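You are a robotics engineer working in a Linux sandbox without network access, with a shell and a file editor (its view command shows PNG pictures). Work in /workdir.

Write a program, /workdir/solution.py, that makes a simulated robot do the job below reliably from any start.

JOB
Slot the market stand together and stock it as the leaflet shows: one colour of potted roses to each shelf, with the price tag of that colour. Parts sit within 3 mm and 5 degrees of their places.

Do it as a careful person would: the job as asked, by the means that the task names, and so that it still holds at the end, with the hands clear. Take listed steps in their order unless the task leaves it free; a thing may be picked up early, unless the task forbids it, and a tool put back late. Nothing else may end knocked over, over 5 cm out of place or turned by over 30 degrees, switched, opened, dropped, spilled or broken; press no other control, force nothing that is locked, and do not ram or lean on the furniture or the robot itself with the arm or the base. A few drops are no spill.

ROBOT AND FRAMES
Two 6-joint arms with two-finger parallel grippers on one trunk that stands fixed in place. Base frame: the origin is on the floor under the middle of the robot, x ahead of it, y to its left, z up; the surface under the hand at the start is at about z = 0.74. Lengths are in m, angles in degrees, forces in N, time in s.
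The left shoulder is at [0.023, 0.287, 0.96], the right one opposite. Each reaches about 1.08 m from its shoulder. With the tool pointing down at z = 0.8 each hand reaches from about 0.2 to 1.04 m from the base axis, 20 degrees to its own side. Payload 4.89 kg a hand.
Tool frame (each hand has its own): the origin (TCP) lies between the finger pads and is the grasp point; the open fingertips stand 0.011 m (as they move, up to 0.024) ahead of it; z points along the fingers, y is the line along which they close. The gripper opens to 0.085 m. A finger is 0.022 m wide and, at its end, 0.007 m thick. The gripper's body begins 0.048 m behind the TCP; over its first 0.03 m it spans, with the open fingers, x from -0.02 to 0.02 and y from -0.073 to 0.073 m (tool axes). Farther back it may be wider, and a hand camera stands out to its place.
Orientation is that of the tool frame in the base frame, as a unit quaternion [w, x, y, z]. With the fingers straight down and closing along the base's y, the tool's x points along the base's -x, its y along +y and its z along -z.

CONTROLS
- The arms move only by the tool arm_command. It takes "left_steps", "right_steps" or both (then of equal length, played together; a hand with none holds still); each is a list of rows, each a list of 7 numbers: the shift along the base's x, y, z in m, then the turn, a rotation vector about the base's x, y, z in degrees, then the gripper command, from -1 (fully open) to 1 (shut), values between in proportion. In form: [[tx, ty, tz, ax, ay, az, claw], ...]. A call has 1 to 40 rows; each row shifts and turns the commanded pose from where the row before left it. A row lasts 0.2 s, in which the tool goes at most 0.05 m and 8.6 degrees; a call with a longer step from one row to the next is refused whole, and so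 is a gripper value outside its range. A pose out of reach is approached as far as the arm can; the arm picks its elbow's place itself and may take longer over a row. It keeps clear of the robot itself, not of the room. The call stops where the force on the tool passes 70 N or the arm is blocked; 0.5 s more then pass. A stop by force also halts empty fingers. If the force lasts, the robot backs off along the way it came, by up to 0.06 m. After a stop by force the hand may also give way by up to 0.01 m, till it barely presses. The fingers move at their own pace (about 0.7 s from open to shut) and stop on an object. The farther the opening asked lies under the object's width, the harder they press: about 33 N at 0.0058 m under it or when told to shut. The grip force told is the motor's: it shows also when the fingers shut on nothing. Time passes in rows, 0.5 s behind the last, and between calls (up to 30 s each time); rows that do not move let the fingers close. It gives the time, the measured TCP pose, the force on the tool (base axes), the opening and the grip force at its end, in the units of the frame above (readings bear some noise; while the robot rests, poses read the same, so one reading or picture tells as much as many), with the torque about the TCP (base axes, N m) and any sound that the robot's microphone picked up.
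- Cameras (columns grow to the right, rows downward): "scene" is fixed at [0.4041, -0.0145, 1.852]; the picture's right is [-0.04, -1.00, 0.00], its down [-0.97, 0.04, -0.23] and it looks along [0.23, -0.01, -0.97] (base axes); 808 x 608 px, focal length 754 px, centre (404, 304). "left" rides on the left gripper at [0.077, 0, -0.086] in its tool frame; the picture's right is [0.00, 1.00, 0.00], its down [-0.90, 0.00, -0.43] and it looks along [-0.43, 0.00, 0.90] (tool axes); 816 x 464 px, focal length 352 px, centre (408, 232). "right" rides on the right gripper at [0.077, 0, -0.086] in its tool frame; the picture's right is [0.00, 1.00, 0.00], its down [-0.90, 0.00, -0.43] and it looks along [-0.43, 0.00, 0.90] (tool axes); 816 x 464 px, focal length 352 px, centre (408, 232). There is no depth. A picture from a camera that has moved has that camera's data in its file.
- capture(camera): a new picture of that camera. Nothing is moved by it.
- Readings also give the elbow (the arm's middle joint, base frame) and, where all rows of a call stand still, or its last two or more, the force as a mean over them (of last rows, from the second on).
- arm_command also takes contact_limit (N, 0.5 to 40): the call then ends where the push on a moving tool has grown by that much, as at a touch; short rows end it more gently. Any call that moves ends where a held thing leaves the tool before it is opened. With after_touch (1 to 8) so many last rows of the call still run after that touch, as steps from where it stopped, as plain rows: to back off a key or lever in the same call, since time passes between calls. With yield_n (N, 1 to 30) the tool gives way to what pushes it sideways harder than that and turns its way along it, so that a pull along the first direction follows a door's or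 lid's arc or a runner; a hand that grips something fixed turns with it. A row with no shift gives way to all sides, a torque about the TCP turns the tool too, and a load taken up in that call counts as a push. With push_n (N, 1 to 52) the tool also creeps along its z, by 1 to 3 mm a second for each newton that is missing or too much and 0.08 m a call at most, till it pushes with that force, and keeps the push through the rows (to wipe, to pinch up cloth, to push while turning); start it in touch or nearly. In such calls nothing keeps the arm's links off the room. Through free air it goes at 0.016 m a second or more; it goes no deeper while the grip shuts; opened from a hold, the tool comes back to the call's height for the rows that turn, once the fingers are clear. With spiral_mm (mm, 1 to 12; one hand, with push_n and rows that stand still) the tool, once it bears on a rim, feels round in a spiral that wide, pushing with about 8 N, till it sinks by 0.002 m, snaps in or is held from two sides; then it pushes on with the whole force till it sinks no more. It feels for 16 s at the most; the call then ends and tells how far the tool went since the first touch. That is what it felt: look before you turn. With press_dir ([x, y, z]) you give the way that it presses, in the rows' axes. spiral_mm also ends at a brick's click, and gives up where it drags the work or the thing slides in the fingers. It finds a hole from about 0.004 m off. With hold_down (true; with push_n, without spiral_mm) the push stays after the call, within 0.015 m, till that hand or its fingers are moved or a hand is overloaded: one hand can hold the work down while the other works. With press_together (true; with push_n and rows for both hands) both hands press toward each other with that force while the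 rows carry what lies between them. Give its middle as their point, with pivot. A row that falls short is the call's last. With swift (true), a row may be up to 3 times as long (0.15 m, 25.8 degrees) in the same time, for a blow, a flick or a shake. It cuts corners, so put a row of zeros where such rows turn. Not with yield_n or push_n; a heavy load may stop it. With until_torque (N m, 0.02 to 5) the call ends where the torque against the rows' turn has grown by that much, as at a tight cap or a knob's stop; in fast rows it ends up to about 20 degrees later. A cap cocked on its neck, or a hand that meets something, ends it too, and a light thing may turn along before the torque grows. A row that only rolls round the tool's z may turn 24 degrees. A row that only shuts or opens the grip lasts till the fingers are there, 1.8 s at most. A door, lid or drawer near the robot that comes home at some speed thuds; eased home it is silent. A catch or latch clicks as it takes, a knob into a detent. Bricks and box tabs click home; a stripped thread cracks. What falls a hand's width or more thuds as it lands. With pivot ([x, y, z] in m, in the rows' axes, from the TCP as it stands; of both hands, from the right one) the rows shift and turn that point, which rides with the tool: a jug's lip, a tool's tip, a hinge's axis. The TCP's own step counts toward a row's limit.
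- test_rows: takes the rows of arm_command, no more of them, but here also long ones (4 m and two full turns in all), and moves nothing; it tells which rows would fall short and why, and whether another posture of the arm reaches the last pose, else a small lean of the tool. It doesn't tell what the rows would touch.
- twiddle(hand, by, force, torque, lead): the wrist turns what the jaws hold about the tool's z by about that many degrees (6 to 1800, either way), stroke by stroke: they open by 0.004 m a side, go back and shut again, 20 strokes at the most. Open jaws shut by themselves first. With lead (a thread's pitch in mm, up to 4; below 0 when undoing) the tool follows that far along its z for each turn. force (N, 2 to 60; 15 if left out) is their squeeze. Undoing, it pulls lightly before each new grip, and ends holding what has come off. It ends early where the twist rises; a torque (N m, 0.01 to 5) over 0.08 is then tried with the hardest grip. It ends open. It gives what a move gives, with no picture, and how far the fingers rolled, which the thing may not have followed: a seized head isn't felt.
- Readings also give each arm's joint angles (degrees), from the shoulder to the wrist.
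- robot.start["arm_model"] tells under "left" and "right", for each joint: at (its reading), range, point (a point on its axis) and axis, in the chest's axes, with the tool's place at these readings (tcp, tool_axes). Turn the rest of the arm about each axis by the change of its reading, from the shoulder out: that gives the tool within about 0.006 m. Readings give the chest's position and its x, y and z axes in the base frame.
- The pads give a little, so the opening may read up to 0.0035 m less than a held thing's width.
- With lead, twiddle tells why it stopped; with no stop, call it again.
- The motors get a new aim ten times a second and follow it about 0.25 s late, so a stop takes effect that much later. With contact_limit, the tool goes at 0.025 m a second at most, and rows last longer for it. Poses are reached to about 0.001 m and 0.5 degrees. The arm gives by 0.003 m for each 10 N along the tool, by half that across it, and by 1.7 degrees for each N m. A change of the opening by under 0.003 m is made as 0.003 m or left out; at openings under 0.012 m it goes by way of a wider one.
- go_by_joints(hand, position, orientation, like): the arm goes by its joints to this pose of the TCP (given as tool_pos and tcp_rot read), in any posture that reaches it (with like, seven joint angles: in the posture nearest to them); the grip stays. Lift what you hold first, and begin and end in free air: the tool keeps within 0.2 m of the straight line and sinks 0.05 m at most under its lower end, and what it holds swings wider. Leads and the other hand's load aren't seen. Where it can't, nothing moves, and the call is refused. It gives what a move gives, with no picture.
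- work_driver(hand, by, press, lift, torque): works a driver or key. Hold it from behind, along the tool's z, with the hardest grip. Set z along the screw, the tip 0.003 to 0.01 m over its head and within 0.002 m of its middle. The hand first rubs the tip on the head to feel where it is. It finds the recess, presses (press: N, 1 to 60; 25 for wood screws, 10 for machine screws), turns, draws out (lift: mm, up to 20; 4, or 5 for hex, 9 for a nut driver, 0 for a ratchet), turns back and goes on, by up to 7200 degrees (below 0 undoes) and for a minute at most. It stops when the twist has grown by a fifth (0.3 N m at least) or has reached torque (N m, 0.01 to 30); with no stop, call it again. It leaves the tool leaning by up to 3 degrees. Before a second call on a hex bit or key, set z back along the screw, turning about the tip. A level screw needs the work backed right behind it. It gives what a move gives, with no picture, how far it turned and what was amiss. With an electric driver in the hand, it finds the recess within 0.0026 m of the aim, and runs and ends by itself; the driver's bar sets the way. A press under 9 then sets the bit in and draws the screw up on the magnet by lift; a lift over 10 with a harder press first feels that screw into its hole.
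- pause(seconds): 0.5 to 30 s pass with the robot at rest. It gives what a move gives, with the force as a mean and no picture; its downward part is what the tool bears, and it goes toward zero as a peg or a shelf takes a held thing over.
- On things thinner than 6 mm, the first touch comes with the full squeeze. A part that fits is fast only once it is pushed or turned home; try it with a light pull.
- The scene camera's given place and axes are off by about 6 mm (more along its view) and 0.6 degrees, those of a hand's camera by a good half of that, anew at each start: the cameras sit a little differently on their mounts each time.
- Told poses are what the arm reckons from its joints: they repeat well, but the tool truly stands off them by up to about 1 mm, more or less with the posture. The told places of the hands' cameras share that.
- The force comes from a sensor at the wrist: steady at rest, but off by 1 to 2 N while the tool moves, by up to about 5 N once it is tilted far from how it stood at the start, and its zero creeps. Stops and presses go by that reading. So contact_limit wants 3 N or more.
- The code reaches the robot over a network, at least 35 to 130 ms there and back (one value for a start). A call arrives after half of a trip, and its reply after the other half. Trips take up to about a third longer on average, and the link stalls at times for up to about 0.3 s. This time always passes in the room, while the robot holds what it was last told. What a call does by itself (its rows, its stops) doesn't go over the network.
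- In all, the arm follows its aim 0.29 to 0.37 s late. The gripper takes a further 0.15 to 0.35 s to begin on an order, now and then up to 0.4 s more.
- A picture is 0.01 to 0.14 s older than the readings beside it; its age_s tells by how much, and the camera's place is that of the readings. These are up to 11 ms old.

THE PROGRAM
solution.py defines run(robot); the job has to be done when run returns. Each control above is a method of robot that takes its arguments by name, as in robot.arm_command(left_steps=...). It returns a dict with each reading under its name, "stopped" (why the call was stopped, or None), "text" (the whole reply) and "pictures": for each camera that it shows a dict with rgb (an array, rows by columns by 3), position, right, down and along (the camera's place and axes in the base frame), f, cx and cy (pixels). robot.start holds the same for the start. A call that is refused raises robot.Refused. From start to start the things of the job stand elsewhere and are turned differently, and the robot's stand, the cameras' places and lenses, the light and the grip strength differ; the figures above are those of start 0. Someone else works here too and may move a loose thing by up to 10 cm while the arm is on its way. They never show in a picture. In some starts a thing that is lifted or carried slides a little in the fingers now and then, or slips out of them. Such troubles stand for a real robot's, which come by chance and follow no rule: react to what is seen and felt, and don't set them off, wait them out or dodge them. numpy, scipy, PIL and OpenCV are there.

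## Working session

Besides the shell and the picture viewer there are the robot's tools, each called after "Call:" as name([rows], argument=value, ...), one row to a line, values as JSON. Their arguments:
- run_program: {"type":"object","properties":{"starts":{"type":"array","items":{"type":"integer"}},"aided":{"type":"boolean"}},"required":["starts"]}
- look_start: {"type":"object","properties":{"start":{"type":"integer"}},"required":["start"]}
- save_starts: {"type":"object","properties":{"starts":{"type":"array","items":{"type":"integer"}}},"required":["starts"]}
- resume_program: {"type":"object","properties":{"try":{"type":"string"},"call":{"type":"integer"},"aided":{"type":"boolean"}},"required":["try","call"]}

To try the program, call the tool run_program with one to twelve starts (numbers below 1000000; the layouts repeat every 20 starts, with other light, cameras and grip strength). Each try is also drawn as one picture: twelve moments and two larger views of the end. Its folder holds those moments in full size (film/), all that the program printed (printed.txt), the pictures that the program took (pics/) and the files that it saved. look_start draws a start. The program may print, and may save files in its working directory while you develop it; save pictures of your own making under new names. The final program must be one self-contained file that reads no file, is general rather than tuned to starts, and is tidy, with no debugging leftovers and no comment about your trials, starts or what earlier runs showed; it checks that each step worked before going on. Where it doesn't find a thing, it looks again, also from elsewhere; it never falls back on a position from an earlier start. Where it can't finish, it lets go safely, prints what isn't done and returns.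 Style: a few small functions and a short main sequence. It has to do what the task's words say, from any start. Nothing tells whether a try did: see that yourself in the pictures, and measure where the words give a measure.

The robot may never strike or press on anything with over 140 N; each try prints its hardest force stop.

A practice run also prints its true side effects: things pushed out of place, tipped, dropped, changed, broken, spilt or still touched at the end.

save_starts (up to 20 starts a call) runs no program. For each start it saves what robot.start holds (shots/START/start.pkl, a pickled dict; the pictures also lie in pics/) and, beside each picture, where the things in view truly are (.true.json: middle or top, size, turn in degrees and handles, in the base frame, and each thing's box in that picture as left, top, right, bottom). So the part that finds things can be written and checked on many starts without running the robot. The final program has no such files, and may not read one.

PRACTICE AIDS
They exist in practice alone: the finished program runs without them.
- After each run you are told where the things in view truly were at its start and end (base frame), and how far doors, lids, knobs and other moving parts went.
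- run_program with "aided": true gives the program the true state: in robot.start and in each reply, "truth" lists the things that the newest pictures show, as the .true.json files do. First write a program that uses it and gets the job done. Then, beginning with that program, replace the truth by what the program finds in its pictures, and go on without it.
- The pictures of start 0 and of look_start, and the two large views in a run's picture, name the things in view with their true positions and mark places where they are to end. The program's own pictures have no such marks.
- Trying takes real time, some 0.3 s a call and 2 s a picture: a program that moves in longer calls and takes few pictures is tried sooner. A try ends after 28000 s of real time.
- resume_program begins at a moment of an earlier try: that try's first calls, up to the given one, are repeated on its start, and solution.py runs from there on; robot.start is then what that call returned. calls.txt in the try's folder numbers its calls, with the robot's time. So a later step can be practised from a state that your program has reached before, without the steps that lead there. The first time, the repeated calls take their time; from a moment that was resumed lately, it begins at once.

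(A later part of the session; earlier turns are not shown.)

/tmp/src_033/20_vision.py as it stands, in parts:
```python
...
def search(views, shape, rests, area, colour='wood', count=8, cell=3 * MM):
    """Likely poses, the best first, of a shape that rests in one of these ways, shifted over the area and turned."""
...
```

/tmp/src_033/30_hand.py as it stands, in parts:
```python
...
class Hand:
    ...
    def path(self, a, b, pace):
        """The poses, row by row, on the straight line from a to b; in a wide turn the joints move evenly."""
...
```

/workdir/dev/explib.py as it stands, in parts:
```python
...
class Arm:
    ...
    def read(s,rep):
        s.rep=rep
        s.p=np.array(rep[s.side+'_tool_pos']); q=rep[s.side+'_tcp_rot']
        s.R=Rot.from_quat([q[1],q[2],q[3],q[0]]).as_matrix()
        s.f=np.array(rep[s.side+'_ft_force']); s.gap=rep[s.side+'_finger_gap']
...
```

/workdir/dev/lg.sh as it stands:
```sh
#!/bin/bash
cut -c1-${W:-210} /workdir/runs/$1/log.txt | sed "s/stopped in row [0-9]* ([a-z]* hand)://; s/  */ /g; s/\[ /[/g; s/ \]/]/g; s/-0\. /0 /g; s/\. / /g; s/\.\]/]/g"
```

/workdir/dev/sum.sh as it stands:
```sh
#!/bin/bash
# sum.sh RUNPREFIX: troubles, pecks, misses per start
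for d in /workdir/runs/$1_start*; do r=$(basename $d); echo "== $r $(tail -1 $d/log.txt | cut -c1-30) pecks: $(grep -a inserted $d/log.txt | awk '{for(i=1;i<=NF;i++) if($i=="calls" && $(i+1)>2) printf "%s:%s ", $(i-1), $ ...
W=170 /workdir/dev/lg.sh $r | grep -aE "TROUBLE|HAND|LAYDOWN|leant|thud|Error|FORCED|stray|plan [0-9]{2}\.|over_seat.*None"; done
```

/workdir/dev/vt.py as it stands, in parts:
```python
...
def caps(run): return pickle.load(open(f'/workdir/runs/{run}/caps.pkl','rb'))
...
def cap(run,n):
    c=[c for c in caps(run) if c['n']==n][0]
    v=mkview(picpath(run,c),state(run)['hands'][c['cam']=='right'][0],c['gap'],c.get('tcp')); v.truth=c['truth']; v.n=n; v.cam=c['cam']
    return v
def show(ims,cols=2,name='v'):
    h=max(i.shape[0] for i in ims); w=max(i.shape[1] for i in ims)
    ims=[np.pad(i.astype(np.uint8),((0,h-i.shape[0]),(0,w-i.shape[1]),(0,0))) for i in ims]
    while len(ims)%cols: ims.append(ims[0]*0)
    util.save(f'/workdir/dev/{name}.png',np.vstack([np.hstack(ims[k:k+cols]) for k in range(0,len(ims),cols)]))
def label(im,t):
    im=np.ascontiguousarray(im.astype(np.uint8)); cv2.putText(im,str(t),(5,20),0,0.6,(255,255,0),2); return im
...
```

```bash
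cd /workdir; cp -r src /tmp/src_033; dev/sum.sh 033 | cut -c1-150
```

```text
== 033_start1008 [297 565] END pecks: shelf:3 shelf:4 tag:3 rose:4 tag:3 rose:4 rose:3 tag:3  maxmiss:  1.3 1.4
[109 224] FORCED DROP at [630 233 889 -179]
[110 226] TROUBLE in send it slipped out of the fingers [678 234 868]
== 033_start1010 [319 636] END pecks: side:7 side:7 shelf:9 rose:4 tag:4 tag:7 rose:4 tag:7  maxmiss:  1.5 1.5
[123 260] FORCED DROP at [616 272 918 177]
[124 262] TROUBLE in send it slipped out of the fingers [663 270 897]
== 033_start1032 [264 614] END pecks: side:3 shelf:3 shelf:7  maxmiss:  0.9 1.4
[113 246] FORCED DROP at [826 78 1111 109]
[114 248] TROUBLE in send it slipped out of the fingers [843 28 1087]
[124 267] over_seat sign None
[174 389] TROUBLE in fetch it is not to be seen None
[199 435] TROUBLE in fetch it is not to be seen None
[224 480] TROUBLE in fetch it is not to be seen None
[252 563] TROUBLE in pick it is not where it was [699 -43 782]
[263 580] over_seat sign None
== 033_start1035 [313 712] END pecks: shelf:3 shelf:3 sign:5 rose:4 tag:5 tag:3 tag:3 rose:3  maxmiss:  1.2 1.3
[36 76] stray yellow rose [899 -540 778]
[114 250] FORCED DROP at [651 154 985 179]
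[115 252] TROUBLE in send it slipped out of the fingers [699 154 964]
[129 306] HANDOVER left
[137 326] HANDED
== 033_start1037 [337 692] END pecks: shelf:6 tag:5 rose:3 tag:4 tag:4 rose:3 rose:3  maxmiss:  1.4 1.4
[36 78] stray purple rose [796 -538 778]
[48 96] stray purple rose [513 -425 778]
[134 287] FORCED DROP at [576 178 994 177]
[135 289] TROUBLE in send it slipped out of the fingers [624 175 973]
[288 592] TROUBLE in pick it is not where it was [525 -228 782]
== 033_start1044 [190 525] END pecks: shelf:4 shelf:3  maxmiss:  0.6 0.8
[50 102] stray yellow rose [433 -324 778]
[135 280] FORCED DROP at [568 113 845 -179]
[136 282] TROUBLE in send it slipped out of the fingers [615 114 825]
[146 297] over_seat sign None
[146 297] TROUBLE in fetch it is out of reach [638 35 749]
[158 350] over_seat sign None
[158 350] TROUBLE in fetch it is out of reach [613 80 759]
[168 396] over_seat sign None
[168 396] TROUBLE in fetch it is out of reach [613 83 757]
[179 445] over_seat sign None
[179 445] TROUBLE in fetch it is out of reach [613 85 755]
[189 492] over_seat sign None
== 033_start1066 [202 560] END pecks: shelf:5 shelf:4 shelf:3  maxmiss:  1.3 1.3
[36 76] stray purple rose [479 -276 778]
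[46 95] stray purple tag [721 -218 778]
[56 122] stray yellow rose [515 -450 778]
[144 315] FORCED DROP at [727 91 1047 103]
[145 317] TROUBLE in send it slipped out of the fingers [738 45 1026]
[157 338] over_seat sign None
[160 375] TROUBLE in pick it is not where it was [837 31 801]
[171 396] TROUBLE in fetch it is out of reach [822 34 756]
[181 442] over_seat sign None
[181 442] TROUBLE in fetch it is out of reach [822 34 755]
[191 488] over_seat sign None
[191 488] TROUBLE in fetch it is out of reach [821 34 755]
[201 535] over_seat sign None
== 033_start1074 [395 834] END pecks: side:4 shelf:7 sign:7 tag:3 tag:3 tag:3 rose:3 tag:21 rose:3  maxmiss:  1.1 1.2
[36 77] stray purple tag [782 -217 778]
[46 98] stray yellow rose [555 -437 778]
[78 163] TROUBLE in send it slipped out of the fingers [679 -440 934]
[151 320] FORCED DROP at [634 166 978 -176]
[152 322] TROUBLE in send it slipped out of the fingers [682 168 957]
[167 375] HANDOVER left
[168 377] TROUBLE in send it slipped out of the fingers [660 198 865]
[183 431] HANDOVER left
[191 452] HANDED
[217 505] plan 18.0 right at [764 -222 758 94] grasp [0 -10 40 24 -24 88] tool [754 -223 798 1 -30 4]
[221 516] LAYDOWN [627 -449 758 5] tilt 0
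== 033_start1079 [334 688] END pecks: shelf:3 shelf:3 rose:4 tag:8 rose:3 rose:3 tag:4 tag:7 rose:3  maxmiss:  1.1 1.3
[36 75] stray purple rose [435 -409 778]
[44 92] stray red rose [546 -252 778]
[128 274] FORCED DROP at [594 180 1012 156]
[129 276] TROUBLE in send it slipped out of the fingers [638 160 992]
[139 290] over_seat sign None
[143 328] HANDOVER left
[151 350] HANDED
== 033_start1089 [344 675] END pecks: side:4 shelf:6 shelf:4 rose:3 tag:3 tag:3 tag:3 rose:3  maxmiss:  1.1 1.2
[36 77] stray purple rose [530 -502 778]
[119 247] TROUBLE in insert it does not go in None
[146 305] FORCED DROP at [615 109 884 -177]
[147 307] TROUBLE in send it slipped out of the fingers [667 111 865]
[308 604] TROUBLE in pick it is not where it was [699 -396 782]
== 033_start201 [401 884] END pecks: side:6 shelf:4 shelf:4 tag:3 tag:3 tag:8 rose:3 tag:4 tag:3  maxmiss:  1.2 1.4
[36 78] stray yellow rose [903 -413 778]
[173 356] TROUBLE in send it slipped out of the fingers [852 -142 961]
[184 372] plan 17.4 right at [720 -420 760 -176] grasp [0 -22 28 35 -35 85] tool [717 -392 781 -37 34 89]
[184 372] plan 19.5 right at [709 -417 760 139] grasp [0 -22 28 35 -35 85] tool [728 -395 781 -19 42 47]
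[184 372] plan 23.0 right at [826 -363 760 -131] grasp [0 -22 28 35 -35 85] tool [804 -344 781 -54 20 130]
[184 372] plan 20.2 right at [729 -415 760 -131] grasp [0 22 28 -35 35 85] tool [708 -397 781 -16 -43 -39]
[184 372] plan 19.1 right at [818 -191 759 -44] grasp [0 21 21 -69 69 69] tool [804 -206 780 -1 0 46]
[184 372] plan 17.4 right at [720 -420 760 -176] grasp [0 -22 28 35 -35 85] tool [717 -392 781 -37 34 89]
[184 372] plan 19.5 right at [709 -417 760 139] grasp [0 -22 28 35 -35 85] tool [728 -395 781 -19 42 47]
[184 372] plan 23.0 right at [826 -363 760 -131] grasp [0 -22 28 35 -35 85] tool [804 -344 781 -54 20 130]
[184 372] plan 20.2 right at [729 -415 760 -131] grasp [0 22 28 -35 35 85] tool [708 -397 781 -16 -43 -39]
[184 372] plan 19.1 right at [818 -191 759 -44] grasp [0 21 21 -69 69 69] tool [804 -206 780 -1 0 46]
[188 410] TROUBLE in pick the fingers met something [808 -201 759]
[199 428] plan 17.4 right at [720 -420 760 -176] grasp [0 -22 28 35 -35 85] tool [717 -392 781 -37 34 89]
[199 428] plan 19.5 right at [709 -417 760 139] grasp [0 -22 28 35 -35 85] tool [728 -395 781 -19 42 47]
[199 428] plan 23.0 right at [826 -363 760 -131] grasp [0 -22 28 35 -35 85] tool [804 -344 781 -54 20 130]
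[199 428] plan 20.2 right at [729 -415 760 -131] grasp [0 22 28 -35 35 85] tool [708 -397 781 -16 -43 -39]
[199 428] plan 15.1 right at [818 -191 759 -44] grasp [0 23 21 -87 87 56] tool [803 -206 782 -10 24 45]
[199 428] plan 17.4 right at [720 -420 760 -176] grasp [0 -22 28 35 -35 85] tool [717 -392 781 -37 34 89]
[199 428] plan 19.5 right at [709 -417 760 139] grasp [0 -22 28 35 -35 85] tool [728 -395 781 -19 42 47]
[199 428] plan 23.0 right at [826 -363 760 -131] grasp [0 -22 28 35 -35 85] tool [804 -344 781 -54 20 130]
[199 428] plan 20.2 right at [729 -415 760 -131] grasp [0 22 28 -35 35 85] tool [708 -397 781 -16 -43 -39]
[199 428] plan 15.1 right at [818 -191 759 -44] grasp [0 23 21 -87 87 56] tool [803 -206 782 -10 24 45]
[203 467] TROUBLE in pick the fingers met something [808 -201 759]
[214 484] plan 17.4 right at [720 -420 760 -176] grasp [0 -22 28 35 -35 85] tool [717 -392 781 -37 34 89]
[214 484] plan 19.5 right at [709 -417 760 139] grasp [0 -22 28 35 -35 85] tool [728 -395 781 -19 42 47]
[214 484] plan 23.0 right at [826 -363 760 -131] grasp [0 -22 28 35 -35 85] tool [804 -344 781 -54 20 130]
[214 484] plan 20.2 right at [729 -415 760 -131] grasp [0 22 28 -35 35 85] tool [708 -397 781 -16 -43 -39]
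[214 484] plan 17.0 right at [818 -191 759 -44] grasp [0 23 21 -87 -87 -56] tool [803 -207 782 -29 -13 -131]
[214 484] plan 17.4 right at [720 -420 760 -176] grasp [0 -22 28 35 -35 85] tool [717 -392 781 -37 34 89]
[214 484] plan 19.5 right at [709 -417 760 139] grasp [0 -22 28 35 -35 85] tool [728 -395 781 -19 42 47]
[214 484] plan 23.0 right at [826 -363 760 -131] grasp [0 -22 28 35 -35 85] tool [804 -344 781 -54 20 130]
[214 484] plan 20.2 right at [729 -415 760 -131] grasp [0 22 28 -35 35 85] tool [708 -397 781 -16 -43 -39]
[214 484] plan 17.0 right at [818 -191 759 -44] grasp [0 23 21 -87 -87 -56] tool [803 -207 782 -29 -13 -131]
[218 523] LAYDOWN [733 -405 760 -86] tilt 90
[229 548] LAYDOWN [818 -399 758 4] tilt 0
[368 808] stray yellow rose [903 -410 778]
== 033_start209 [209 615] END pecks: side:4 side:4  maxmiss:  0.6 0.7
[36 78] stray purple rose [517 -554 778]
[122 264] FORCED DROP at [616 109 883 -177]
[123 266] TROUBLE in send it slipped out of the fingers [668 112 865]
[142 321] TROUBLE in fetch it is out of reach [748 -48 782]
[152 365] over_seat sign None
[152 365] plan 19.8 left at [648 -68 787 95] grasp [107 17 22 -79 51 -51] tool [665 41 797 -43 62 92]
[155 404] TROUBLE in pick it is not where it was [671 -66 780]
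[166 424] over_seat sign None
[166 424] plan 19.1 left at [681 -54 747 -87] grasp [100 -20 22 85 35 35] tool [652 45 762 -39 36 87]
[171 465] TROUBLE in pick the fingers met something [657 -56 747]
[182 485] over_seat sign None
[190 524] TROUBLE in fetch it is out of reach [751 -71 782]
[200 569] over_seat sign None
```

```bash
cd /workdir; cat > dev/t68.py <<'E'
exec(open('/workdir/dev/vt.py').read())
import re
ims=[]
for s in sys.argv[2:]:
    run=f'{sys.argv[1]}_start{s}'; log=open(f'/workdir/runs/{run}/log.txt').read()
    n=int(re.search(r'\[(\d+) \d+\] FORCED',log).group(1))
    cs=[c for c in caps(run) if c['n']>n]
    for c in (cs[0],cs[2]): v=cap(run,c['n']); ims.append(label((v.rgb*v.gains).clip(0,255),f"{s} {c['n']}"))
show(ims)
E
python3 dev/t68.py 033 209 1032 1044 1066
```

```text
(no output)
```

View /workdir/dev/v.png

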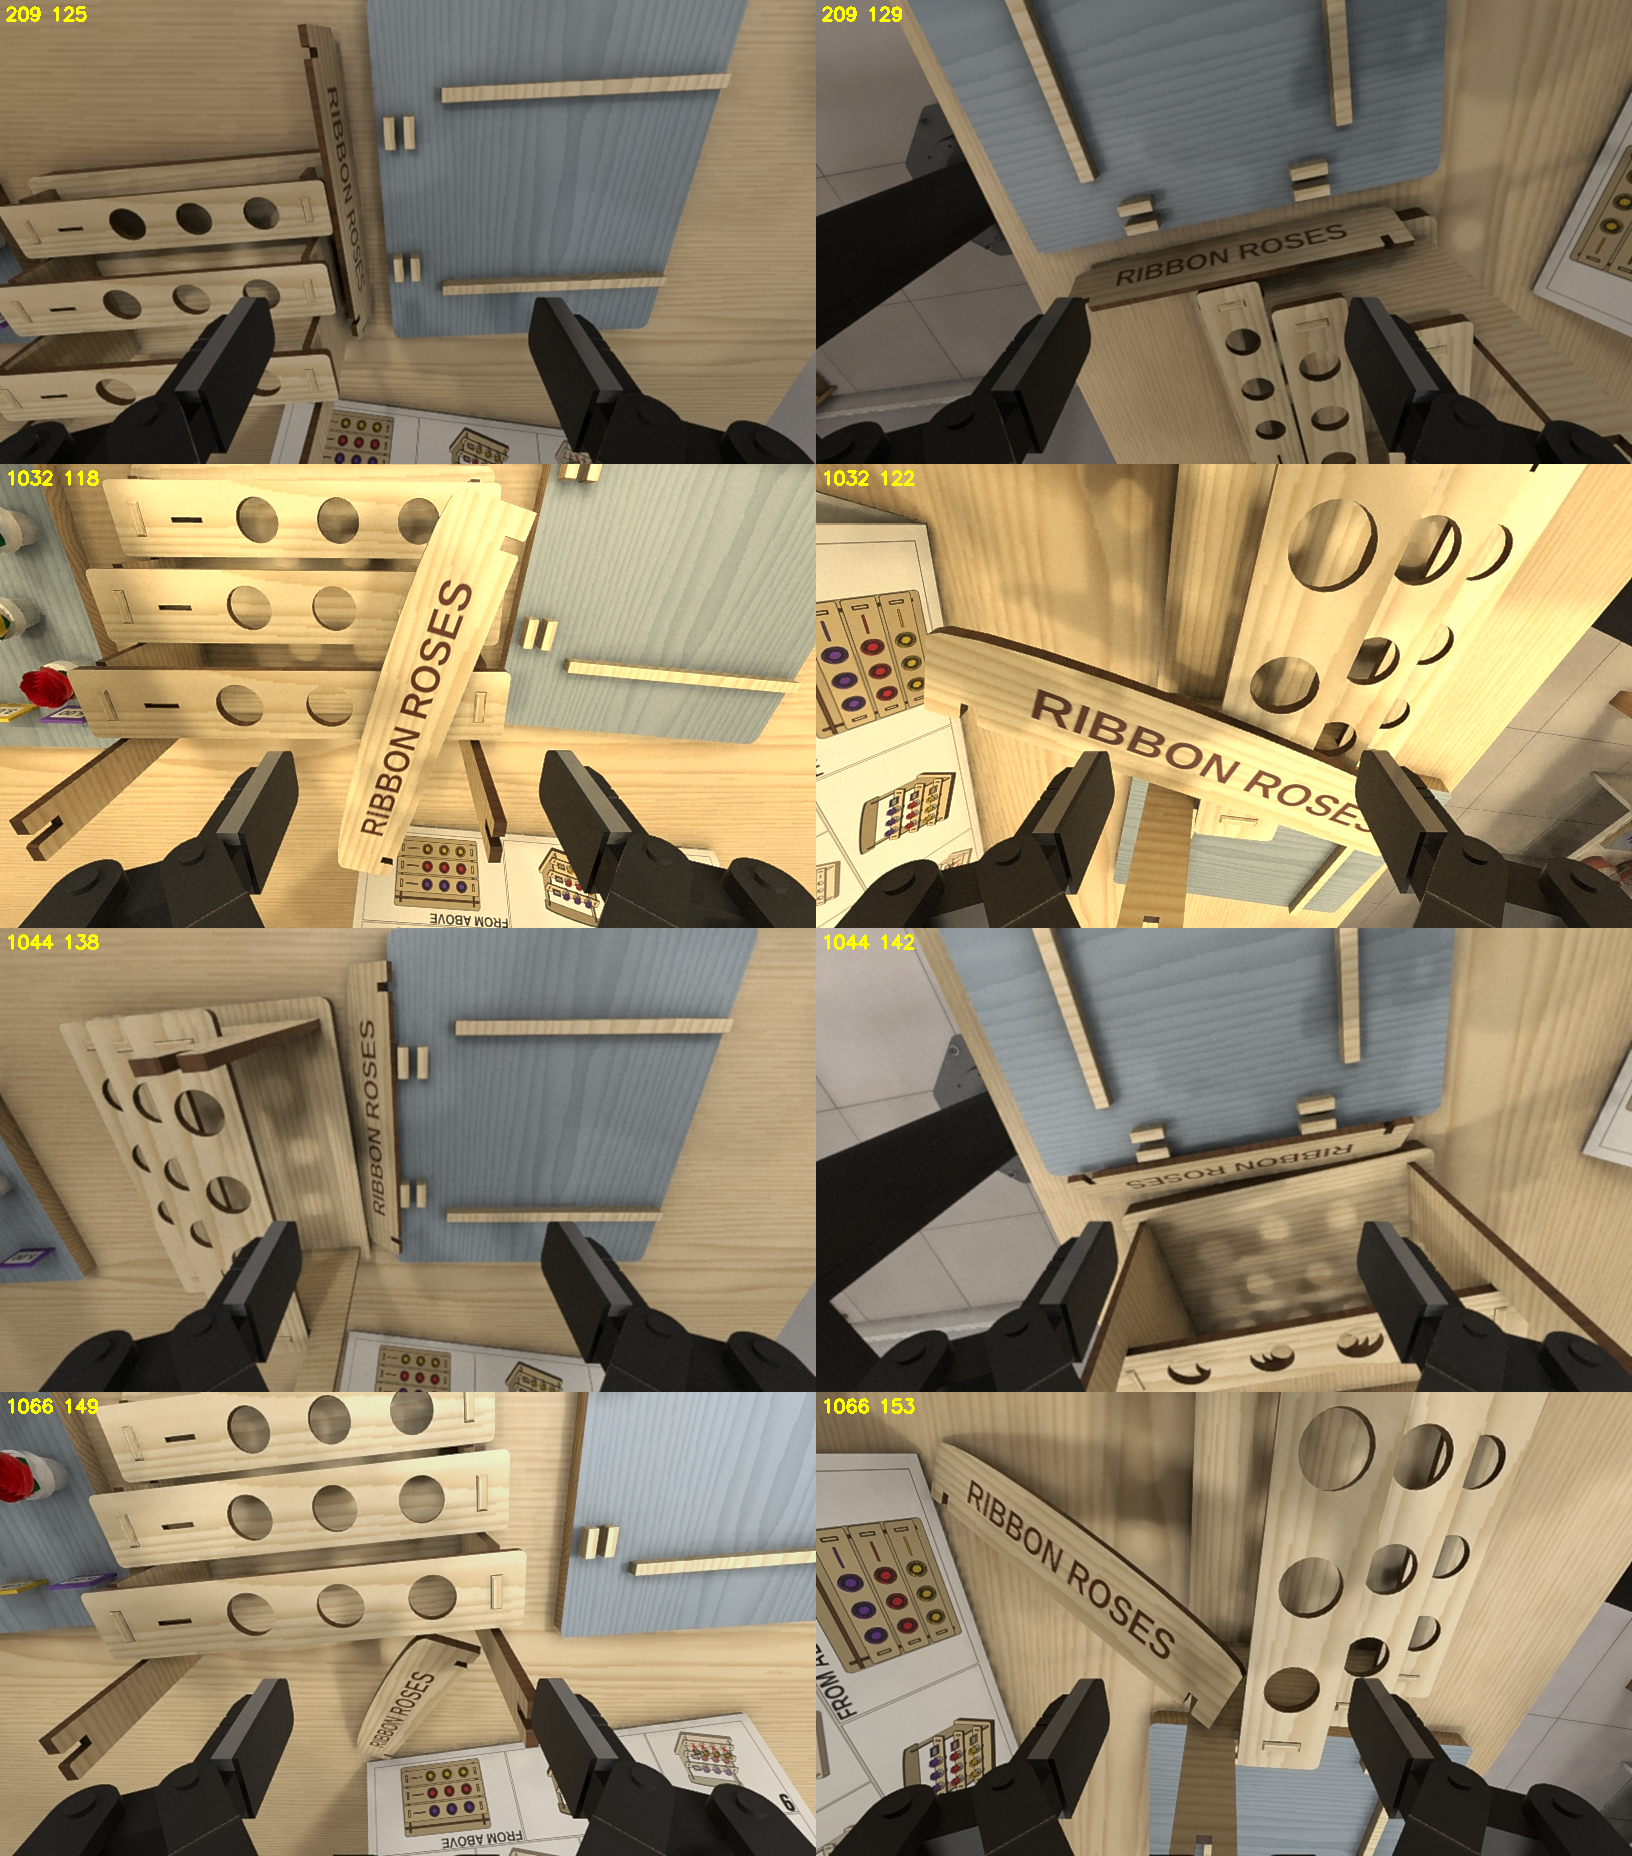

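```bash
cd /workdir; python3 - <<'E'
import glob,re,os
tot=0
for d in sorted(glob.glob('runs/0[1-3]*_start*')):
    p=d+'/log.txt'
    if not os.path.exists(p) or int(os.path.basename(d)[:3])<15: continue
    L=open(p,errors='ignore').read().split('\n'); tot+=1; step=None
    nd=open(d+'/printed.txt').read().count('not done') if os.path.exists(d+'/printed.txt') else -1
    for i,l in enumerate(L):
        if '=====' in l: step=l.split('=====')[1].strip()
        if 'TROUBLE' in l and 'slipped' in l and not any('FORCED' in x for x in L[max(0,i-3):i]):
            pk=[x for x in L[:i] if ' plan ' in x and ' at ' in x][-1]
            print(os.path.basename(d),step.split('[')[0],'from',re.search(r'at (\[.*?\])',pk).group(1).replace('.',''),'at',l.split('fingers')[1].replace('.',''),'notdone',nd)
print(tot)
E
```

```text
017_start3 yellow tag  from [ 823 -327  758   96] at  [ 736 -196  874] notdone 1
017_start37 shelf  from [631 315 770  -3] at  [631 315 949] notdone 0
017_start37 shelf  from [631 315 770   1] at  [631 315 929] notdone 0
020_start19 side  from [ 581 -396  758  -86] at  [ 581 -343  935] notdone 17
020_start44 shelf  from [614 327 770   0] at  [614 327 948] notdone 14
021_start70 shelf  from [627  79 788 -87] at  [626  79 827] notdone 16
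022_start42 shelf  from [676 478 770   2] at  [676 478 965] notdone 0
023_start51 side  from [ 760 -536  758  -88] at  [ 757 -511  934] notdone 0
023_start51 side  from [ 759 -491  758  -88] at  [ 760 -486  934] notdone 0
023_start85 shelf  from [679 311 770  -4] at  [676 292 967] notdone 0
033_start1074 side  from [ 677 -445  758  -85] at  [ 679 -440  934] notdone 0
033_start1074 sign  from [ 664  190  773 -171] at  [660 198 865] notdone 0
033_start201 purple tag  from [ 858 -180  758  -86] at  [ 852 -142  961] notdone 0
98
```

```bash
cd /workdir && dev/build.sh && wc -l solution.py && awk 'length>120{print FILENAME": "FNR}' solution.py; diff -rq src /tmp/src_033; grep -n "print(\|open(\|pickle\|truth\|imwrite" solution.py; python -c "import ast;ast.parse(open('solution.py').read())"; cat dev/build.sh
```

```text
1663 solution.py
1621:            print(f'{kind.name}: {trouble}')
1652:        print('not done:', kind.name)
1662:        print('stopped:', trouble)
#!/bin/bash
# build.sh [extra files]: solution.py = src/*.py + extras
cd /workdir; cat src/*.py "$@" > solution.py; python3 -c "import ast;ast.parse(open('solution.py').read())"
```

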